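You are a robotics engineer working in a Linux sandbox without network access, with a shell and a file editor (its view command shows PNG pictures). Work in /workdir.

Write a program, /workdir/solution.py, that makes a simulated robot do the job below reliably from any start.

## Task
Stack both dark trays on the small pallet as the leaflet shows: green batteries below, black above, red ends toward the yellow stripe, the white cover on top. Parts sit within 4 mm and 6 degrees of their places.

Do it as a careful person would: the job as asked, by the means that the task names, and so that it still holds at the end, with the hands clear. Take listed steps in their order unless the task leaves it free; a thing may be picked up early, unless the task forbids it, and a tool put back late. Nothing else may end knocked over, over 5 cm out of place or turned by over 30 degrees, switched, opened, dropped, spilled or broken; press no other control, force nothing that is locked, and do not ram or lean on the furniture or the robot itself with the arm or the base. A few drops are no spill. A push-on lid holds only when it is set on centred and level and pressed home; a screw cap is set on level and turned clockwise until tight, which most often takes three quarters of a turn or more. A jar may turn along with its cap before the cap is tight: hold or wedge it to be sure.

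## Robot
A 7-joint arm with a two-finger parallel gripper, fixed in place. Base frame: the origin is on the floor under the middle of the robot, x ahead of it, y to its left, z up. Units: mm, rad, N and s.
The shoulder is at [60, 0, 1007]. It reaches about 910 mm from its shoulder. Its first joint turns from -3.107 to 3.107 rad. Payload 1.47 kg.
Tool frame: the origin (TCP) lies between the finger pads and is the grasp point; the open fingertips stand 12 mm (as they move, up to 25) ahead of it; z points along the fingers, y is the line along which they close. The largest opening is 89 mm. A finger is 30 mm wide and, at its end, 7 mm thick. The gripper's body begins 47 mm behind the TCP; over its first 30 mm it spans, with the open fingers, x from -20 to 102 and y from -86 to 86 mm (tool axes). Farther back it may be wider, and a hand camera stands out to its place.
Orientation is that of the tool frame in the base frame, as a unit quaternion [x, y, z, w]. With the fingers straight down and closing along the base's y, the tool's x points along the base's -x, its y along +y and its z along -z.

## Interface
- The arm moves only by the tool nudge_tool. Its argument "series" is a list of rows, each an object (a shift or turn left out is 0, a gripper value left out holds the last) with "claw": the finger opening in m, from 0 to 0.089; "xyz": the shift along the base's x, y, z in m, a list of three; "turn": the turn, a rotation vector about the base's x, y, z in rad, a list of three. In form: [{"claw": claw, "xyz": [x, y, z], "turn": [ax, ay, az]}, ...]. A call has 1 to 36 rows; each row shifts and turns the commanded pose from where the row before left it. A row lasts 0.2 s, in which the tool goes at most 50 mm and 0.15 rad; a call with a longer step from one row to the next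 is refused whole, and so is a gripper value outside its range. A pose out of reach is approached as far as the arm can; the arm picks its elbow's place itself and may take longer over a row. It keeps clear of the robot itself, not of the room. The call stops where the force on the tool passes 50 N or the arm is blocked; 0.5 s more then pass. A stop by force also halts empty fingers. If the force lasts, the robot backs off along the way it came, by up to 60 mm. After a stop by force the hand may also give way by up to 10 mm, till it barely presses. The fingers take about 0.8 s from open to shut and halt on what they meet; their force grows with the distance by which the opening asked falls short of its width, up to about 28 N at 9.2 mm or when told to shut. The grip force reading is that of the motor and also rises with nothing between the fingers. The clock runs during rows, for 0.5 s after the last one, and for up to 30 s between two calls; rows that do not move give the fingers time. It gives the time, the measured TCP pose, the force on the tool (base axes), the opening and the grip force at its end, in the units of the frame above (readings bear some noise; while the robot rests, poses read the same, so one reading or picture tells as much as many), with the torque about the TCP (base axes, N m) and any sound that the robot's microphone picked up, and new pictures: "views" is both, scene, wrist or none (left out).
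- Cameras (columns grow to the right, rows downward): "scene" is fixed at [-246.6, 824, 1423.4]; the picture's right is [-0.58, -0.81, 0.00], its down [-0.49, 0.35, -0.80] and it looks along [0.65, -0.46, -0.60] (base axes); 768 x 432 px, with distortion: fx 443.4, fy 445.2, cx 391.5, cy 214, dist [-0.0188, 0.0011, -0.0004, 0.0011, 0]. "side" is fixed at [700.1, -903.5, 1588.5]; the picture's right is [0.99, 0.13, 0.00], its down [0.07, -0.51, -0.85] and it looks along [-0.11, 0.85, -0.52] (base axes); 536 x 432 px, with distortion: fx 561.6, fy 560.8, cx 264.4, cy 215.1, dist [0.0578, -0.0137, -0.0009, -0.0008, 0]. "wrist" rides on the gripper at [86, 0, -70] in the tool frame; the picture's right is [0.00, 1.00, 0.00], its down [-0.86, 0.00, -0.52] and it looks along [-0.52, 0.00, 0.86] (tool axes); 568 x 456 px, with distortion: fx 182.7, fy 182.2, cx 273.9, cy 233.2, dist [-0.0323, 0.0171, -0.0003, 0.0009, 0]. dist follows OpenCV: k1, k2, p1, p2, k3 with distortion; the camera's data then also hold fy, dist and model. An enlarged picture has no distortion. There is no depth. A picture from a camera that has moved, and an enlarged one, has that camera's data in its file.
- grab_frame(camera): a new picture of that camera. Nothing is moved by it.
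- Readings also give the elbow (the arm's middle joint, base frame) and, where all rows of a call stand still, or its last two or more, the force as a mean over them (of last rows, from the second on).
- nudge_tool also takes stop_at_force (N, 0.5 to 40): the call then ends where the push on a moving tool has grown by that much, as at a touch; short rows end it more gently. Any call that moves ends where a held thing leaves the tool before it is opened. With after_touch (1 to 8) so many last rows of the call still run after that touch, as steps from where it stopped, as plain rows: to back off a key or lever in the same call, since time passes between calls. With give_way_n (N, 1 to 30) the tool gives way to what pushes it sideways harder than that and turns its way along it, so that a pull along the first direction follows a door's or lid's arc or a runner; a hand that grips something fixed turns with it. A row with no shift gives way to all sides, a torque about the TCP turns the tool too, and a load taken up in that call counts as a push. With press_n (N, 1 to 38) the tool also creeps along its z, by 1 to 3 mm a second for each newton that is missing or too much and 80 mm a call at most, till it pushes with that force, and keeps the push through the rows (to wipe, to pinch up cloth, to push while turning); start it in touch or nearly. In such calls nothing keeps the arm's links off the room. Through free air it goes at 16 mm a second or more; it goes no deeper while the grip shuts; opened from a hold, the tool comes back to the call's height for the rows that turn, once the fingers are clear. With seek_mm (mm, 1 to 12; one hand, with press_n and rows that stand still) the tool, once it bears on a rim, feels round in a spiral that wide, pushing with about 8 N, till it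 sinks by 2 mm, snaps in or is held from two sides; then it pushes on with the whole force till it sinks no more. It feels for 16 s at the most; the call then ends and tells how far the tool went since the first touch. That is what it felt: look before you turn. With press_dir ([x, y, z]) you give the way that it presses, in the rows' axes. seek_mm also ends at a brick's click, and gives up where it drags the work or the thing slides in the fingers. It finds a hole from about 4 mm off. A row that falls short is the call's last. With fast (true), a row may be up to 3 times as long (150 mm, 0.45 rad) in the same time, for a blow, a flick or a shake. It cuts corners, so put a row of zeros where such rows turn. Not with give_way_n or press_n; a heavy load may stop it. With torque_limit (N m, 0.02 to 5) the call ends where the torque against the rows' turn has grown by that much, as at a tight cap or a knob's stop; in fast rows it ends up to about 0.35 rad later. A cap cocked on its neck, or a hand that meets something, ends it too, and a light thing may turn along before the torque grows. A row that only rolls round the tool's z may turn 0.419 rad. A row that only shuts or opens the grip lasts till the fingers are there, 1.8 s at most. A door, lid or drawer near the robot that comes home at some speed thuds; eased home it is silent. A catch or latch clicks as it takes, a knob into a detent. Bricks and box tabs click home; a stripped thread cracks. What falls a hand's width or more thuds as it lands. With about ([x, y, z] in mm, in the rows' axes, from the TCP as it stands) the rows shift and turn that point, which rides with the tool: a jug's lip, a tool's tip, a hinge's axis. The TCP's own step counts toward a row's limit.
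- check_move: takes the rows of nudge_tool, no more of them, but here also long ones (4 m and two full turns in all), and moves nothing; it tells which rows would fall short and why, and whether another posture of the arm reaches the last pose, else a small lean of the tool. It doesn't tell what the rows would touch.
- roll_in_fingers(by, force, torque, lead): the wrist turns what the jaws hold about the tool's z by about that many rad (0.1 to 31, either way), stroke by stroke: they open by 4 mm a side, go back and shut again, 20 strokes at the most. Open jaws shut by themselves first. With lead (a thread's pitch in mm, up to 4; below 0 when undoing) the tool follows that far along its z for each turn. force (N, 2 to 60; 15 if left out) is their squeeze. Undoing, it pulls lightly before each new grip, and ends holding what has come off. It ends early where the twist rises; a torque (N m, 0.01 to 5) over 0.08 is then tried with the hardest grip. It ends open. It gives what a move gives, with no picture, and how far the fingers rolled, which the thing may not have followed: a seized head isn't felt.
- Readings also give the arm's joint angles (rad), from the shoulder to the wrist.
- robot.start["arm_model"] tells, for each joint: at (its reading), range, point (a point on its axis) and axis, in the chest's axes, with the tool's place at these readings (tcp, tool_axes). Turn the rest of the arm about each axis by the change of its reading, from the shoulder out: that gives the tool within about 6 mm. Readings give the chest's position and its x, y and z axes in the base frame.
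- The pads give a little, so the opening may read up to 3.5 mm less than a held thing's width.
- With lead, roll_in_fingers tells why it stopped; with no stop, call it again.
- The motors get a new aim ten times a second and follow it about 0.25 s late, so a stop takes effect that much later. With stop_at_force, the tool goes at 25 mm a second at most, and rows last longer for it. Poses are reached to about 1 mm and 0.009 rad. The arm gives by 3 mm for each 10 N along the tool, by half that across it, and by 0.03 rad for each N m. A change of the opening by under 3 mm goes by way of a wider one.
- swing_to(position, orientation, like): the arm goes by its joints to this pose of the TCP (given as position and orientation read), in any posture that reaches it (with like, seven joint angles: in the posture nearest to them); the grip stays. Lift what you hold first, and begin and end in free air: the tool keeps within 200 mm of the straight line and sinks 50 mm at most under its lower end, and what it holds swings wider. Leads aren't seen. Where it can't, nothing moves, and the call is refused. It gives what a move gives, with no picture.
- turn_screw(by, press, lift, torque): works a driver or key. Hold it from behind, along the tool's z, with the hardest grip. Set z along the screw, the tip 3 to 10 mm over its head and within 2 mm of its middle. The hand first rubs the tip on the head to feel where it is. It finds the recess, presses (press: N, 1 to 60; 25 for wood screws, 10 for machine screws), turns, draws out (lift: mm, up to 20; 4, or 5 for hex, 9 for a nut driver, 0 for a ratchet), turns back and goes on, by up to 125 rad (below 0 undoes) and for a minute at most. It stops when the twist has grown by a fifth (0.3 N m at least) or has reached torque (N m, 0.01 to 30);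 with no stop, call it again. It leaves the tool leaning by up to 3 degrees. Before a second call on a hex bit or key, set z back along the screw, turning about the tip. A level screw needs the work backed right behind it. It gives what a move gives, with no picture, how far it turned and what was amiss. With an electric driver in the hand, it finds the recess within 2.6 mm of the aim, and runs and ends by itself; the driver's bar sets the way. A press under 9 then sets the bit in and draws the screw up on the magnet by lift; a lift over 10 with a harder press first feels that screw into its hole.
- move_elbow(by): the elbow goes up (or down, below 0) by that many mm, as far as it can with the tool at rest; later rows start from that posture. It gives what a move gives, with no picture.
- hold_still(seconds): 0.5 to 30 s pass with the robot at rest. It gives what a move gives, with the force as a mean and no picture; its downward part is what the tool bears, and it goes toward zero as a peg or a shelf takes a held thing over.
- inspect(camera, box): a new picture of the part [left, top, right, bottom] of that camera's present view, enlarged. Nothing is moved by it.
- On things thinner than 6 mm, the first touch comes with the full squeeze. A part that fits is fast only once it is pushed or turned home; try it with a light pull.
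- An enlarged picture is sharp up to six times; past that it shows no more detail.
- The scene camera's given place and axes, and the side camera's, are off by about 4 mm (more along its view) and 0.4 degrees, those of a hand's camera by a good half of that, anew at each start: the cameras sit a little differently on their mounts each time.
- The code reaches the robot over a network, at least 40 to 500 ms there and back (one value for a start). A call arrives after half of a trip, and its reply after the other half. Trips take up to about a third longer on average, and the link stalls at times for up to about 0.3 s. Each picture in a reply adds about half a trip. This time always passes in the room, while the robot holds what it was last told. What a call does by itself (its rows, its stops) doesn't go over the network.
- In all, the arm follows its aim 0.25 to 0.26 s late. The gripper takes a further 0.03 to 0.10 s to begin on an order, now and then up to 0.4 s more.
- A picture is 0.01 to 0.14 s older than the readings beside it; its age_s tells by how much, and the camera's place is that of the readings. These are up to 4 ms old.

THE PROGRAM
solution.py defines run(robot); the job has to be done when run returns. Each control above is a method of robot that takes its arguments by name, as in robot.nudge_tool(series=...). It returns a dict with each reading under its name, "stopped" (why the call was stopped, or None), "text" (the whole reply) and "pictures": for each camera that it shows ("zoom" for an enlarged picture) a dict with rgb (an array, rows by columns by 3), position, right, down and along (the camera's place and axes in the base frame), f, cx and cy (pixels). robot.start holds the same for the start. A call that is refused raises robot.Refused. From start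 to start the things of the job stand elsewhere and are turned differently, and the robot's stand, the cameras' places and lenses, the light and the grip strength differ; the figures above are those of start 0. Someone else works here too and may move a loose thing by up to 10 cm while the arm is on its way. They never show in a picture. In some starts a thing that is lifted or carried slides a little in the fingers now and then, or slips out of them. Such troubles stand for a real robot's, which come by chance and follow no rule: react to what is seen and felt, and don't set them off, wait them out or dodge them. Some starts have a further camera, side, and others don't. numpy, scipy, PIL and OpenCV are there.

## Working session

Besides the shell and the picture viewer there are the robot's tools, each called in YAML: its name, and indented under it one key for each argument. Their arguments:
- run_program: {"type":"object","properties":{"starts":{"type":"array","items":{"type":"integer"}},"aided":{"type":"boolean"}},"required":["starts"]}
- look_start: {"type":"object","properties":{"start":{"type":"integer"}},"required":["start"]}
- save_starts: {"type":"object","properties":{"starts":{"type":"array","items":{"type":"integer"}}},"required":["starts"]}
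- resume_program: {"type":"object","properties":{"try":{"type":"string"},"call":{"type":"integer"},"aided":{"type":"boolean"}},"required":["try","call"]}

Start 0 reads:
clock: 0.0
position: [383.0, 52.3, 1077.5]
orientation: [0.0, 1.0, 0.0, 0.0]
wrist_force: [-1.1, 0.1, 0.0]
torque: [0.02, -0.01, -0.03]
width: 88.9
grasp_force: 0.1
joint angles: [1.23, -0.77, -0.709, 2.173, -0.469, 1.6, -2.478]
elbow: [34.6, -174.3, 1243.9]
chest position: [0.1, 0.0, 1006.9]
chest axes: [[1.0, 0.0, 0.0], [0.0, 1.0, 0.0], [0.0, 0.0, 1.0]]
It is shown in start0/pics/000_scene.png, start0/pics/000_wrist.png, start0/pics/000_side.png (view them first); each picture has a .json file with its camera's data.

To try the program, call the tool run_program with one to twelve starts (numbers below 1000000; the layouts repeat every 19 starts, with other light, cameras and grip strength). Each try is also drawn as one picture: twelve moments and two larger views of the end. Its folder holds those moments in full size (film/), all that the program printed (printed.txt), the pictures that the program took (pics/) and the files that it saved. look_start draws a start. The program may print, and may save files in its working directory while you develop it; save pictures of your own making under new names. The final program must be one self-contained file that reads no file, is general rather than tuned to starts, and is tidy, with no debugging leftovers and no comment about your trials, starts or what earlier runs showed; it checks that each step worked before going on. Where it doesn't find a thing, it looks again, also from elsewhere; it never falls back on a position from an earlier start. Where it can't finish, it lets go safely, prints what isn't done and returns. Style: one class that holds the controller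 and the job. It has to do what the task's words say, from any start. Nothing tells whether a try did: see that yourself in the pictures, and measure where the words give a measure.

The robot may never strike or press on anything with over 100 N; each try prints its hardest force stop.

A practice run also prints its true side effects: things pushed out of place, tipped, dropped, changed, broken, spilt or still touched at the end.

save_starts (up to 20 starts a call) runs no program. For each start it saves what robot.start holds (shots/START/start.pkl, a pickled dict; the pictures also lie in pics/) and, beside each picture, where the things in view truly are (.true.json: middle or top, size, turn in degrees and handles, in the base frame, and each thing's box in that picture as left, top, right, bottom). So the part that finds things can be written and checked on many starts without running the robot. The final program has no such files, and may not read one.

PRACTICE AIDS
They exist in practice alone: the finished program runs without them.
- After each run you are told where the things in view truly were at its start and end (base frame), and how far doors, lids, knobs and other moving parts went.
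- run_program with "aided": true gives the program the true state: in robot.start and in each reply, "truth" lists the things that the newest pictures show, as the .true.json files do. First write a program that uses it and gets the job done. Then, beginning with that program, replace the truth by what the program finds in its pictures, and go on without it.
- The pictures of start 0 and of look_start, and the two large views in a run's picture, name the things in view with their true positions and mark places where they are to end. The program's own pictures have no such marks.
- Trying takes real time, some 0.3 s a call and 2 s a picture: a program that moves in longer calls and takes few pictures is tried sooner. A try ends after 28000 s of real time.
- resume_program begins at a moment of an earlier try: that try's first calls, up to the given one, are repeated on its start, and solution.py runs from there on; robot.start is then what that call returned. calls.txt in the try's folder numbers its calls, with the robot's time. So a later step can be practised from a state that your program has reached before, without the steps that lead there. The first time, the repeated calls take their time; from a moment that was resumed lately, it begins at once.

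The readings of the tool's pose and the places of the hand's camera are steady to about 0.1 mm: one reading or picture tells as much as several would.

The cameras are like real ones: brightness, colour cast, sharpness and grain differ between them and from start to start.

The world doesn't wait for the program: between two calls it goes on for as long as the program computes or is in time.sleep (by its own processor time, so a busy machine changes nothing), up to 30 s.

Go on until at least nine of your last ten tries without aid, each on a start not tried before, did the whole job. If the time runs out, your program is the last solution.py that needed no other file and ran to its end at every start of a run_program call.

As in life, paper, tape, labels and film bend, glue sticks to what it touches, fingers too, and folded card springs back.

```bash
cd /workdir; ls -laR . | head -50; cat start0/pics/*.json; nproc; free -g; python3 -c "import cv2,scipy,numpy;print(cv2.__version__,scipy.__version__,numpy.__version__)"
```

```text
.:
total 16
drwxr-xr-x  4 agent agent 4096 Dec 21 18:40 .
drwxr-xr-x 22 root  root  4096 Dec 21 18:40 ..
drwxr-xr-x  2 agent agent 4096 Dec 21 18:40 pics
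drwxr-xr-x  3 agent agent 4096 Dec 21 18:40 start0

./pics:
total 8
drwxr-xr-x 2 agent agent 4096 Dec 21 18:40 .
drwxr-xr-x 4 agent agent 4096 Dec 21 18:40 ..

./start0:
total 12
drwxr-xr-x 3 agent agent 4096 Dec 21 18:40 .
drwxr-xr-x 4 agent agent 4096 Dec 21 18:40 ..
drwxr-xr-x 2 agent agent 4096 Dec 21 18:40 pics

./start0/pics:
total 1156
drwxr-xr-x 2 agent agent   4096 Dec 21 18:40 .
drwxr-xr-x 3 agent agent   4096 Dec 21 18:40 ..
-rw-r--r-- 1 agent agent    277 Jan  1  1970 000_scene.json
-rw-r--r-- 1 agent agent 462345 Jan  1  1970 000_scene.png
-rw-r--r-- 1 agent agent    275 Jan  1  1970 000_side.json
-rw-r--r-- 1 agent agent 338904 Jan  1  1970 000_side.png
-rw-r--r-- 1 agent agent    272 Jan  1  1970 000_wrist.json
-rw-r--r-- 1 agent agent 356826 Jan  1  1970 000_wrist.png
{"position": [-246.6, 824.0, 1423.4], "right": [-0.5831, -0.8124, 0.0], "down": [-0.4911, 0.3525, -0.7966], "along": [0.6472, -0.4645, -0.6045], "f": 443.4, "cx": 391.5, "cy": 214.0, "fy": 445.2, "dist": [-0.0188, 0.0011, -0.0004, 0.0011, 0], "model": "radial", "age_s": 0.049}{"position": [700.1, -903.5, 1588.5], "right": [0.9912, 0.1322, 0.0], "down": [0.0686, -0.5149, -0.8545], "along": [-0.1129, 0.847, -0.5194], "f": 561.6, "cx": 264.4, "cy": 215.1, "fy": 560.8, "dist": [0.0578, -0.0137, -0.0009, -0.0008, 0], "model": "radial", "age_s": 0.047}{"position": [298.1, 52.3, 1148.1], "right": [0.0008, 1.0, -0.0005], "down": [0.8555, -0.0004, 0.5178], "along": [0.5178, -0.0008, -0.8555], "f": 182.7, "cx": 273.9, "cy": 233.2, "fy": 182.2, "dist": [-0.0323, 0.0171, -0.0003, 0.0009, 0], "model": "radial", "age_s": 0.05}2
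               total        used        free      shared  buff/cache   available
Mem:               3           0           3           0           0           3
Swap:              0           0           0
4.12.0 1.16.1 2.3.5
```

View /workdir/start0/pics/000_scene.png

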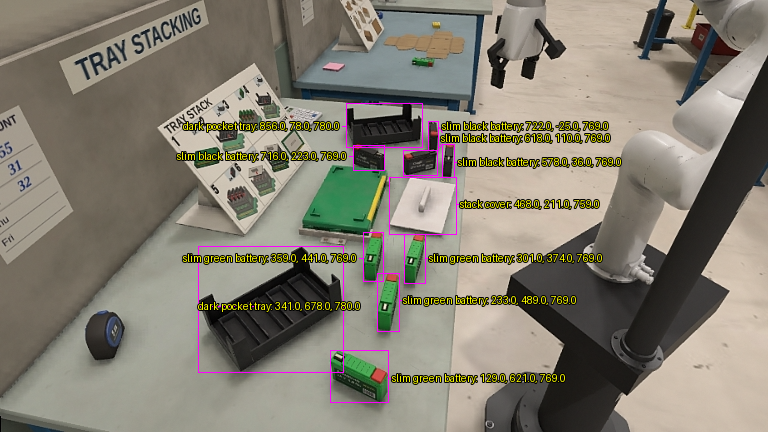

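View /workdir/start0/pics/000_wrist.png

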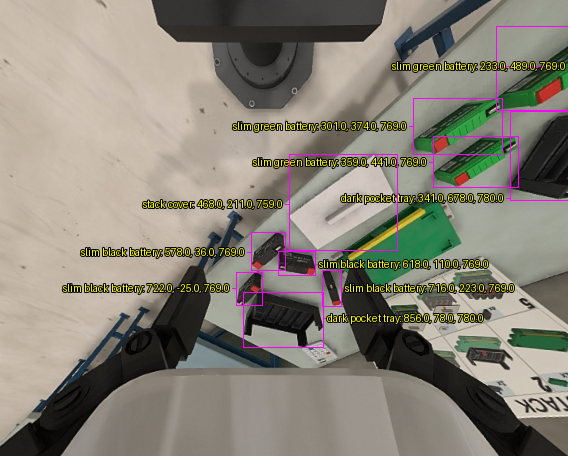

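View /workdir/start0/pics/000_side.png

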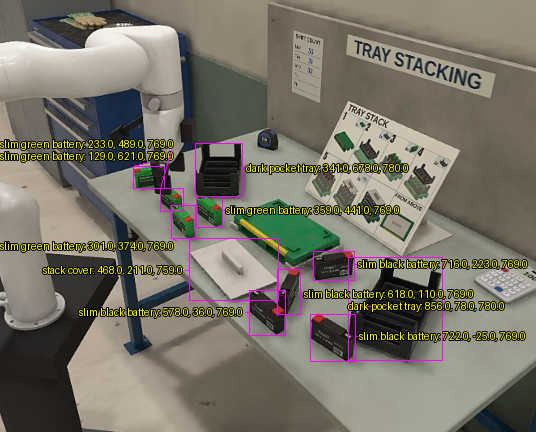

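save_starts:
  starts: [0,1,2,3,4,5,6,7,8,9,10,11,12,13,14,15,16,17,18]

```text
shots/0: start.pkl, pics/000_scene.true.json, pics/000_wrist.true.json, pics/000_side.true.json
shots/1: start.pkl, pics/000_scene.true.json, pics/000_wrist.true.json, pics/000_side.true.json
shots/2: start.pkl, pics/000_scene.true.json, pics/000_wrist.true.json, pics/000_side.true.json
shots/3: start.pkl, pics/000_scene.true.json, pics/000_wrist.true.json, pics/000_side.true.json
shots/4: start.pkl, pics/000_scene.true.json, pics/000_wrist.true.json, pics/000_side.true.json
shots/5: start.pkl, pics/000_scene.true.json, pics/000_wrist.true.json, pics/000_side.true.json
shots/6: start.pkl, pics/000_scene.true.json, pics/000_wrist.true.json, pics/000_side.true.json
shots/7: start.pkl, pics/000_scene.true.json, pics/000_wrist.true.json, pics/000_side.true.json
shots/8: start.pkl, pics/000_scene.true.json, pics/000_wrist.true.json, pics/000_side.true.json
shots/9: start.pkl, pics/000_scene.true.json, pics/000_wrist.true.json, pics/000_side.true.json
shots/10: start.pkl, pics/000_scene.true.json, pics/000_wrist.true.json, pics/000_side.true.json
shots/11: start.pkl, pics/000_scene.true.json, pics/000_wrist.true.json, pics/000_side.true.json
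shots/12: start.pkl, pics/000_scene.true.json, pics/000_wrist.true.json, pics/000_side.true.json
shots/13: start.pkl, pics/000_scene.true.json, pics/000_wrist.true.json, pics/000_side.true.json
shots/14: start.pkl, pics/000_scene.true.json, pics/000_wrist.true.json, pics/000_side.true.json
shots/15: start.pkl, pics/000_scene.true.json, pics/000_wrist.true.json, pics/000_side.true.json
shots/16: start.pkl, pics/000_scene.true.json, pics/000_wrist.true.json, pics/000_side.true.json
shots/17: start.pkl, pics/000_scene.true.json, pics/000_wrist.true.json, pics/000_side.true.json
shots/18: start.pkl, pics/000_scene.true.json, pics/000_wrist.true.json, pics/000_side.true.json
```

```bash
cd /workdir; ls -R shots | head -40; cat shots/0/pics/*scene.true.json; python3 -c "
import pickle
s=pickle.load(open('shots/0/start.pkl','rb'))
for k,v in s.items():
    if k!='pictures': print(k,v)
for k,v in s['pictures'].items(): print(k,{a:(b if a!='rgb' else b.shape) for a,b in v.items()})
"
```

```text
shots:
0
1
10
11
12
13
14
15
16
17
18
2
3
4
5
6
7
8
9

shots/0:
pics
start.pkl

shots/0/pics:
000_scene.json
000_scene.png
000_scene.true.json
000_side.json
000_side.png
000_side.true.json
000_wrist.json
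000_wrist.png
000_wrist.true.json

shots/1:
pics
start.pkl

{"time_s": 0.0, "things": [{"name": "dark pocket tray", "centre": [341.0, 678.0, 780.0], "size": [220.0, 130.0, 81.0], "yaw": 97.0, "tilt": 0, "foot_top_z": [740.0, 821.0], "box": [198, 246, 343, 372]}, {"name": "slim green battery", "centre": [301.0, 374.0, 769.0], "size": [96.0, 25.0, 58.0], "yaw": 130.0, "tilt": 0, "foot_top_z": [740.0, 798.0], "box": [404, 234, 425, 283]}, {"name": "slim green battery", "centre": [129.0, 621.0, 769.0], "size": [96.0, 25.0, 58.0], "yaw": 27.0, "tilt": 0, "foot_top_z": [740.0, 798.0], "box": [330, 350, 388, 402]}, {"name": "slim green battery", "centre": [233.0, 489.0, 769.0], "size": [96.0, 25.0, 58.0], "yaw": 135.0, "tilt": 0, "foot_top_z": [740.0, 798.0], "box": [377, 273, 399, 331]}, {"name": "slim green battery", "centre": [359.0, 441.0, 769.0], "size": [96.0, 25.0, 58.0], "yaw": 136.0, "tilt": 0, "foot_top_z": [740.0, 798.0], "box": [363, 232, 383, 281]}, {"name": "dark pocket tray", "centre": [856.0, 78.0, 780.0], "size": [220.0, 130.0, 81.0], "yaw": -111.0, "tilt": 0, "foot_top_z": [740.0, 821.0], "box": [346, 103, 422, 147]}, {"name": "slim black battery", "centre": [618.0, 110.0, 769.0], "size": [96.0, 25.0, 58.0], "yaw": -102.0, "tilt": 0, "foot_top_z": [740.0, 798.0], "box": [403, 150, 437, 175]}, {"name": "slim black battery", "centre": [716.0, 223.0, 769.0], "size": [96.0, 25.0, 58.0], "yaw": -159.0, "tilt": 0, "foot_top_z": [740.0, 798.0], "box": [353, 145, 384, 170]}, {"name": "slim black battery", "centre": [722.0, -25.0, 769.0], "size": [96.0, 25.0, 58.0], "yaw": -37.0, "tilt": 0, "foot_top_z": [740.0, 798.0], "box": [428, 121, 438, 150]}, {"name": "slim black battery", "centre": [578.0, 36.0, 769.0], "size": [96.0, 25.0, 58.0], "yaw": 136.0, "tilt": 0, "foot_top_z":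 [740.0, 798.0], "box": [442, 144, 454, 177]}, {"name": "stack cover", "centre": [468.0, 211.0, 759.0], "size": [220.0, 130.0, 38.0], "yaw": -50.0, "tilt": 0, "foot_top_z": [740.0, 778.0], "box": [389, 177, 456, 234]}]}stopped None
text clock: 0.0
position: [383.0, 52.3, 1077.5]
orientation: [0.0, 1.0, 0.0, 0.0]
wrist_force: [-1.1, 0.1, 0.0]
torque: [0.02, -0.01, -0.03]
width: 88.9
grasp_force: 0.1
joint angles: [1.23, -0.77, -0.709, 2.173, -0.469, 1.6, -2.478]
elbow: [34.6, -174.3, 1243.9]
chest position: [0.1, 0.0, 1006.9]
chest axes: [[1.0, 0.0, 0.0], [0.0, 1.0, 0.0], [0.0, 0.0, 1.0]]
clock 0.0
position [383.0, 52.3, 1077.5]
orientation [0.0, 1.0, 0.0, 0.0]
wrist_force [-1.1, 0.1, 0.0]
torque [0.02, -0.01, -0.03]
width 88.9
grasp_force 0.1
joint angles [1.23, -0.77, -0.709, 2.173, -0.469, 1.6, -2.478]
elbow [34.6, -174.3, 1243.9]
chest position [0.1, 0.0, 1006.9]
chest axes [[1.0, 0.0, 0.0], [0.0, 1.0, 0.0], [0.0, 0.0, 1.0]]
arm_model {'at': [1.22993, -0.76986, -0.70773, 2.17224, -0.46984, 1.60047, -2.47767], 'range': [[-3.05433, 3.05433], [-2.02458, 2.05949], [-3.05433, 3.05433], [-0.05236, 3.15905], [-3.05433, 3.05433], [-1.65806, 3.10669], [-3.05433, 3.05433]], 'point': [[60.0, 0.0, 0.0], [60.0, 0.0, 0.0], [-8.2, -192.2, 210.4], [33.6, -176.6, 238.2], [323.2, 5.4, 317.4], [323.2, 5.4, 317.4], [383.1, 52.2, 220.4]], 'axis': [[0.0, 0.0, 1.0], [-0.9424, 0.3344, 0.0], [-0.2327, -0.6559, 0.718], [-0.56, 0.694, 0.4525], [0.7873, 0.6158, 0.0297], [-0.6161, 0.7877, 0.0], [0.0001, 0.0, -1.0]], 'slides': [False, False, False, False, False, False, False], 'tcp': [383.1, 52.2, 70.6], 'tool_axes': [[-1.0, 0.0001, -0.0001], [0.0001, 1.0, 0.0], [0.0001, 0.0, -1.0]]}
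scene {'position': array([-246.6,  824. , 1423.4]), 'right': array([-0.5831, -0.8124,  0.    ]), 'down': array([-0.4911,  0.3525, -0.7966]), 'along': array([ 0.6472, -0.4645, -0.6045]), 'f': 443.4, 'cx': 391.5, 'cy': 214.0, 'fy': 445.2, 'dist': array([-0.0188,  0.0011, -0.0004,  0.0011,  0.    ]), 'model': 'radial', 'age_s': 0.049, 'rgb': (432, 768, 3)}
wrist {'position': array([ 298.1,   52.3, 1148.1]), 'right': array([ 8.e-04,  1.e+00, -5.e-04]), 'down': array([ 8.555e-01, -4.000e-04,  5.178e-01]), 'along': array([ 5.178e-01, -8.000e-04, -8.555e-01]), 'f': 182.7, 'cx': 273.9, 'cy': 233.2, 'fy': 182.2, 'dist': array([-0.0323,  0.0171, -0.0003,  0.0009,  0.    ]), 'model': 'radial', 'age_s': 0.05, 'rgb': (456, 568, 3)}
side {'position': array([ 700.1, -903.5, 1588.5]), 'right': array([0.9912, 0.1322, 0.    ]), 'down': array([ 0.0686, -0.5149, -0.8545]), 'along': array([-0.1129,  0.847 , -0.5194]), 'f': 561.6, 'cx': 264.4, 'cy': 215.1, 'fy': 560.8, 'dist': array([ 0.0578, -0.0137, -0.0009, -0.0008,  0.    ]), 'model': 'radial', 'age_s': 0.047, 'rgb': (432, 536, 3)}
```

```bash
cd /workdir; mkdir -p dev v; cat > dev/mont.py <<'E'
import cv2,numpy as np,sys
def mont(ims,cols):
    h=max(i.shape[0] for i in ims); w=max(i.shape[1] for i in ims)
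    rows=(len(ims)+cols-1)//cols
    out=np.zeros((rows*h,cols*w,3),np.uint8)
    for k,i in enumerate(ims):
        out[k//cols*h:k//cols*h+i.shape[0],k%cols*w:k%cols*w+i.shape[1]]=i
    return out
if __name__=='__main__':
    cv2.imwrite(sys.argv[1],mont([cv2.imread(p) for p in sys.argv[3:]],int(sys.argv[2])))
E
python3 dev/mont.py v/a.png 2 shots/{1,2,3,4,5,6}/pics/000_scene.png
python3 dev/mont.py v/b.png 2 shots/{7,8,9,10,11,12}/pics/000_scene.png
python3 dev/mont.py v/c.png 2 shots/{13,14,15,16,17,18}/pics/000_scene.png
python3 - <<'E'
import json,pickle,numpy as np
for s in range(19):
    st=pickle.load(open(f'shots/{s}/start.pkl','rb'))
    print(s,st['position'],st['orientation'],st['chest position'],st['pictures']['scene']['position'],st['pictures']['scene']['along'],st['pictures']['scene']['f'],st['pictures']['wrist']['f'],st['pictures']['wrist']['rgb'].shape,list(st['pictures']))
    th={}
    for c in st['pictures']:
        for t in json.load(open(f'shots/{s}/pics/000_{c}.true.json'))['things']:
            th[(t['name'],tuple(t['centre']))]=t
    print('   ','; '.join(f"{t['name'].split()[1]} {int(t['centre'][0])},{int(t['centre'][1])},{int(t['centre'][2])} y{int(t['yaw'])}" for t in th.values()))
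    print('   ',set((t['name'],tuple(t['size'])) for t in th.values()))
E
```

```text
0 [383.0, 52.3, 1077.5] [0.0, 1.0, 0.0, 0.0] [0.1, 0.0, 1006.9] [-246.6  824.  1423.4] [ 0.6472 -0.4645 -0.6045] 443.4 182.7 (456, 568, 3) ['scene', 'wrist', 'side']
    pocket 341,678,780 y97; green 301,374,769 y130; green 129,621,769 y27; green 233,489,769 y135; green 359,441,769 y136; pocket 856,78,780 y-111; black 618,110,769 y-102; black 716,223,769 y-159; black 722,-25,769 y-37; black 578,36,769 y136; cover 468,211,759 y-50
    {('slim green battery', (96.0, 25.0, 58.0)), ('dark pocket tray', (220.0, 130.0, 81.0)), ('stack cover', (220.0, 130.0, 38.0)), ('slim black battery', (96.0, 25.0, 58.0))}
1 [390.7, -100.5, 1086.9] [0.0, 1.0, 0.0, 0.0] [-0.1, -0.1, 1007.1] [ 840.3 -880.7 1617.9] [-0.1971  0.788  -0.5832] 582.3 182.7 (456, 568, 3) ['scene', 'wrist', 'side']
    pocket 313,514,780 y-39; green 323,289,769 y41; green 254,359,769 y-129; green 209,276,769 y-51; green 111,426,769 y34; pocket 843,147,780 y39; black 512,2,769 y57; black 667,21,769 y156; black 579,-60,769 y69; black 699,-151,769 y-101; cover 393,130,759 y-32
    {('slim green battery', (96.0, 25.0, 58.0)), ('dark pocket tray', (220.0, 130.0, 81.0)), ('stack cover', (220.0, 130.0, 38.0)), ('slim black battery', (96.0, 25.0, 58.0))}
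2 [244.8, 282.8, 1083.8] [0.0, 1.0, 0.0, 0.0] [0.0, -0.1, 1007.0] [ -81.   810.  1600.1] [ 0.5184 -0.372  -0.77  ] 392.0 182.7 (456, 568, 3) ['scene', 'wrist', 'side']
    pocket 325,752,780 y-28; green 310,415,769 y87; green 400,535,769 y-120; green 195,515,769 y124; green 256,631,769 y-29; pocket 816,248,780 y-50; black 582,178,769 y42; black 631,162,769 y42; black 760,108,769 y160; black 753,-31,769 y-110; cover 464,302,759 y-40
    {('slim green battery', (96.0, 25.0, 58.0)), ('dark pocket tray', (220.0, 130.0, 81.0)), ('stack cover', (220.0, 130.0, 38.0)), ('slim black battery', (96.0, 25.0, 58.0))}
3 [51.5, 412.9, 1022.3] [0.0, 1.0, 0.0, 0.0] [0.0, -0.2, 1007.1] [ 639.4 -468.4 1415.2] [-0.155   0.803  -0.5755] 511.1 182.7 (456, 568, 3) ['scene', 'wrist', 'side']
    pocket 315,735,780 y-166; green 198,478,769 y-134; green 64,640,769 y-83; green 104,550,769 y32; green 146,505,769 y40; pocket 795,223,780 y32; black 564,278,769 y142; black 532,187,769 y-127; black 686,46,769 y125; black 560,53,769 y-28; cover 331,348,759 y-47
    {('slim green battery', (96.0, 25.0, 58.0)), ('dark pocket tray', (220.0, 130.0, 81.0)), ('stack cover', (220.0, 130.0, 38.0)), ('slim black battery', (96.0, 25.0, 58.0))}
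4 [388.4, 51.7, 1053.1] [0.0, 1.0, 0.0, 0.0] [-0.1, 0.1, 1007.2] [-240.8  433.7 1560.6] [ 0.6828 -0.1613 -0.7125] 456.8 182.7 (456, 568, 3) ['scene', 'wrist', 'side']
    pocket 292,617,780 y-150; green 413,557,769 y-142; green 369,351,769 y-156; green 279,421,769 y54; green 321,287,769 y138; pocket 861,170,780 y-2; black 585,42,769 y30; black 675,54,769 y42; black 781,11,769 y130; black 789,-137,769 y-105; cover 482,187,759 y-50
    {('slim green battery', (96.0, 25.0, 58.0)), ('dark pocket tray', (220.0, 130.0, 81.0)), ('stack cover', (220.0, 130.0, 38.0)), ('slim black battery', (96.0, 25.0, 58.0))}
5 [286.8, 299.5, 1071.9] [0.0, 1.0, 0.0, 0.0] [0.1, 0.0, 1006.8] [ 589.1 -369.7 1637.8] [-0.1694  0.622  -0.7645] 471.8 182.7 (456, 568, 3) ['scene', 'wrist', 'side']
    pocket 300,616,780 y-139; green 87,631,769 y59; green 170,401,769 y-43; green 101,532,769 y39; green -9,572,769 y-20; pocket 699,105,780 y-115; black 404,147,769 y48; black 461,69,769 y-7; black 573,-7,769 y-57; black 621,282,769 y-108; cover 297,247,759 y129; pallet 442,371,763 y-45
    {('slim green battery', (96.0, 25.0, 58.0)), ('dark pocket tray', (220.0, 130.0, 81.0)), ('small pallet', (260.0, 160.0, 47.0)), ('stack cover', (220.0, 130.0, 38.0)), ('slim black battery', (96.0, 25.0, 58.0))}
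6 [474.0, 245.5, 1003.6] [0.0, 1.0, -0.001, 0.0] [-0.1, -0.0, 1007.0] [ -18.6 -776.1 1582.2] [ 0.4318  0.5357 -0.7257] 434.5 182.7 (456, 568, 3) ['scene', 'wrist', 'side']
    pocket 569,242,780 y92; green 416,17,769 y6; green 391,117,769 y1; green 381,172,769 y-173; green 350,234,769 y-161; pocket 566,-420,780 y91; black 428,-345,769 y-168; black 342,-598,769 y-32; black 682,-374,769 y60; black 513,-634,769 y-60; cover 401,-182,759 y-87
    {('slim green battery', (96.0, 25.0, 58.0)), ('dark pocket tray', (220.0, 130.0, 81.0)), ('stack cover', (220.0, 130.0, 38.0)), ('slim black battery', (96.0, 25.0, 58.0))}
7 [396.5, 357.8, 1051.9] [0.0, 1.0, 0.0, 0.0] [0.0, 0.0, 1007.1] [ 877.1 -837.3 1697.9] [-0.2155  0.7649 -0.607 ] 582.3 182.7 (456, 568, 3) ['scene', 'wrist', 'side']
    pocket 423,646,780 y61; green 341,399,769 y-139; green 180,467,769 y138; green 244,504,769 y-70; green 164,686,769 y-127; pocket 908,149,780 y-26; black 671,188,769 y-143; black 611,19,769 y-34; black 725,51,769 y-76; black 769,-78,769 y43; cover 413,251,759 y-44; pallet 583,371,763 y-45
    {('slim green battery', (96.0, 25.0, 58.0)), ('dark pocket tray', (220.0, 130.0, 81.0)), ('small pallet', (260.0, 160.0, 47.0)), ('stack cover', (220.0, 130.0, 38.0)), ('slim black battery', (96.0, 25.0, 58.0))}
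8 [298.5, 320.6, 1014.7] [0.0, 1.0, 0.0, 0.0] [-0.2, -0.1, 1007.0] [ 806.  -519.7 1568.9] [-0.1995  0.6645 -0.7201] 432.3 182.7 (456, 568, 3) ['scene', 'wrist', 'side']
    pocket 365,559,780 y142; green 241,297,769 y-129; green 291,470,769 y-35; green 199,367,769 y-145; green 167,554,769 y-90; pocket 804,149,780 y89; black 725,-133,769 y-138; black 572,50,769 y21; black 605,-33,769 y-165; black 706,-58,769 y42; cover 439,196,759 y-45; pallet 548,336,763 y-45
    {('slim green battery', (96.0, 25.0, 58.0)), ('dark pocket tray', (220.0, 130.0, 81.0)), ('small pallet', (260.0, 160.0, 47.0)), ('stack cover', (220.0, 130.0, 38.0)), ('slim black battery', (96.0, 25.0, 58.0))}
9 [365.2, 19.0, 1098.5] [0.0, 1.0, 0.0, 0.0] [0.1, -0.1, 1007.0] [ 662.4 -414.6 1689.7] [-0.0524  0.614  -0.7876] 443.5 182.7 (456, 568, 3) ['scene', 'wrist', 'side']
    pocket 335,649,780 y-45; green 341,368,769 y50; green 324,472,769 y77; green 199,420,769 y46; green 216,526,769 y137; pocket 825,140,780 y-6; black 529,72,769 y53; black 771,-90,769 y47; black 612,25,769 y-10; black 640,-64,769 y49; cover 409,201,759 y-52
    {('slim green battery', (96.0, 25.0, 58.0)), ('dark pocket tray', (220.0, 130.0, 81.0)), ('stack cover', (220.0, 130.0, 38.0)), ('slim black battery', (96.0, 25.0, 58.0))}
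10 [373.5, -13.2, 1082.2] [0.0, 1.0, 0.0, 0.0] [0.1, 0.1, 1007.0] [-186.9  710.5 1522.4] [ 0.6146 -0.4032 -0.678 ] 443.9 182.7 (456, 568, 3) ['scene', 'wrist', 'side']
    pocket 388,682,780 y22; green 333,429,769 y-43; green 146,473,769 y129; green 225,413,769 y18; green 262,292,769 y52; pocket 846,140,780 y-129; black 572,-21,769 y-16; black 607,106,769 y30; black 757,-30,769 y-45; black 676,-91,769 y-113; cover 416,216,759 y-45
    {('slim green battery', (96.0, 25.0, 58.0)), ('dark pocket tray', (220.0, 130.0, 81.0)), ('stack cover', (220.0, 130.0, 38.0)), ('slim black battery', (96.0, 25.0, 58.0))}
11 [86.5, 466.6, 1065.0] [0.0, 1.0, 0.0, 0.0] [0.1, 0.0, 1007.0] [ 444.2 -379.  1689.6] [ 0.0484  0.5911 -0.8051] 461.1 182.7 (456, 568, 3) ['scene', 'wrist', 'side']
    pocket 385,613,780 y63; green 116,635,769 y19; green 262,390,769 y4; green 148,495,769 y143; green 44,486,769 y-80; pocket 813,124,780 y-128; black 532,64,769 y51; black 658,205,769 y-53; black 633,31,769 y-144; black 666,-83,769 y59; cover 426,195,759 y-59
    {('slim green battery', (96.0, 25.0, 58.0)), ('dark pocket tray', (220.0, 130.0, 81.0)), ('stack cover', (220.0, 130.0, 38.0)), ('slim black battery', (96.0, 25.0, 58.0))}
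12 [-31.1, 520.9, 1056.2] [0.0, 1.0, 0.0, 0.0] [0.1, 0.0, 1007.0] [ 648.3 -501.5 1573.4] [-0.143   0.7409 -0.6562] 573.8 182.7 (456, 568, 3) ['scene', 'wrist', 'side']
    pocket 294,588,780 y29; green 205,352,769 y64; green 71,443,769 y-71; green 181,719,769 y-173; green 42,622,769 y178; pocket 788,119,780 y-44; black 421,114,769 y66; black 633,89,769 y-57; black 499,52,769 y-136; black 435,-7,769 y-53; cover 304,230,759 y-48
    {('slim green battery', (96.0, 25.0, 58.0)), ('dark pocket tray', (220.0, 130.0, 81.0)), ('stack cover', (220.0, 130.0, 38.0)), ('slim black battery', (96.0, 25.0, 58.0))}
13 [240.9, 453.2, 1008.4] [0.0, 1.0, 0.0, 0.0] [0.0, -0.1, 1007.1] [ 766.2 -676.1 1851.7] [-0.1832  0.6526 -0.7352] 542.8 182.7 (456, 568, 3) ['scene', 'wrist', 'side']
    pocket 419,688,780 y67; green 345,408,769 y93; green 238,342,769 y-150; green 204,427,769 y-152; green 101,534,769 y-38; pocket 820,112,780 y-157; black 564,97,769 y29; black 624,-12,769 y-21; black 507,10,769 y-54; black 720,-132,769 y106; cover 436,202,759 y-42; pallet 548,336,763 y-45
    {('slim green battery', (96.0, 25.0, 58.0)), ('dark pocket tray', (220.0, 130.0, 81.0)), ('small pallet', (260.0, 160.0, 47.0)), ('stack cover', (220.0, 130.0, 38.0)), ('slim black battery', (96.0, 25.0, 58.0))}
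14 [391.7, -4.3, 1078.1] [0.0, 1.0, 0.0, 0.0] [-0.0, -0.0, 1007.0] [-235.   652.7 1557.6] [ 0.6302 -0.3045 -0.7142] 432.4 182.7 (456, 568, 3) ['scene', 'wrist', 'side']
    pocket 364,610,780 y53; green 483,522,769 y60; green 258,438,769 y-121; green 150,625,769 y-149; green 124,506,769 y167; pocket 829,114,780 y-109; black 610,134,769 y54; black 558,63,769 y-56; black 705,-29,769 y-95; black 625,-98,769 y142; cover 365,246,759 y-49
    {('slim green battery', (96.0, 25.0, 58.0)), ('dark pocket tray', (220.0, 130.0, 81.0)), ('stack cover', (220.0, 130.0, 38.0)), ('slim black battery', (96.0, 25.0, 58.0))}
15 [421.7, 9.0, 1076.3] [0.0, 1.0, 0.0, 0.0] [-0.0, 0.1, 1006.9] [ 226.8  533.5 1673.1] [ 0.2476 -0.4995 -0.8302] 448.1 182.7 (456, 568, 3) ['scene', 'wrist', 'side']
    pocket 696,263,780 y-79; green 513,191,769 y43; green 390,172,769 y-99; green 397,331,769 y-31; green 530,368,769 y-140; pocket 699,-378,780 y79; black 471,-349,769 y0; black 439,-220,769 y-37; black 524,-503,769 y88; black 407,-428,769 y-139; cover 432,-13,759 y-98; pallet 625,-50,763 y-90
    {('slim green battery', (96.0, 25.0, 58.0)), ('dark pocket tray', (220.0, 130.0, 81.0)), ('small pallet', (260.0, 160.0, 47.0)), ('stack cover', (220.0, 130.0, 38.0)), ('slim black battery', (96.0, 25.0, 58.0))}
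16 [37.7, 450.3, 1068.1] [0.0, 1.0, 0.0, 0.0] [-0.0, -0.1, 1007.1] [ 370.9 -290.9 1706.1] [ 0.054   0.5802 -0.8127] 460.7 182.7 (456, 568, 3) ['scene', 'wrist', 'side']
    pocket 205,698,780 y137; green 135,445,769 y76; green 191,394,769 y-142; green -18,609,769 y-126; green 39,539,769 y57; pocket 704,261,780 y5; black 445,192,769 y-73; black 385,137,769 y-40; black 497,83,769 y27; black 584,61,769 y37; cover 310,310,759 y-45
    {('slim green battery', (96.0, 25.0, 58.0)), ('dark pocket tray', (220.0, 130.0, 81.0)), ('stack cover', (220.0, 130.0, 38.0)), ('slim black battery', (96.0, 25.0, 58.0))}
17 [457.6, -37.3, 1093.5] [0.0, 1.0, 0.0, 0.0] [0.1, 0.1, 1007.0] [ -54.5  512.9 1662.7] [ 0.442  -0.4089 -0.7984] 402.7 182.7 (456, 568, 3) ['scene', 'wrist', 'side']Traceback (most recent call last):
  File "<stdin>", line 9, in <module>
  File "<stdin>", line 9, in <genexpr>
IndexError: list index out of range
```

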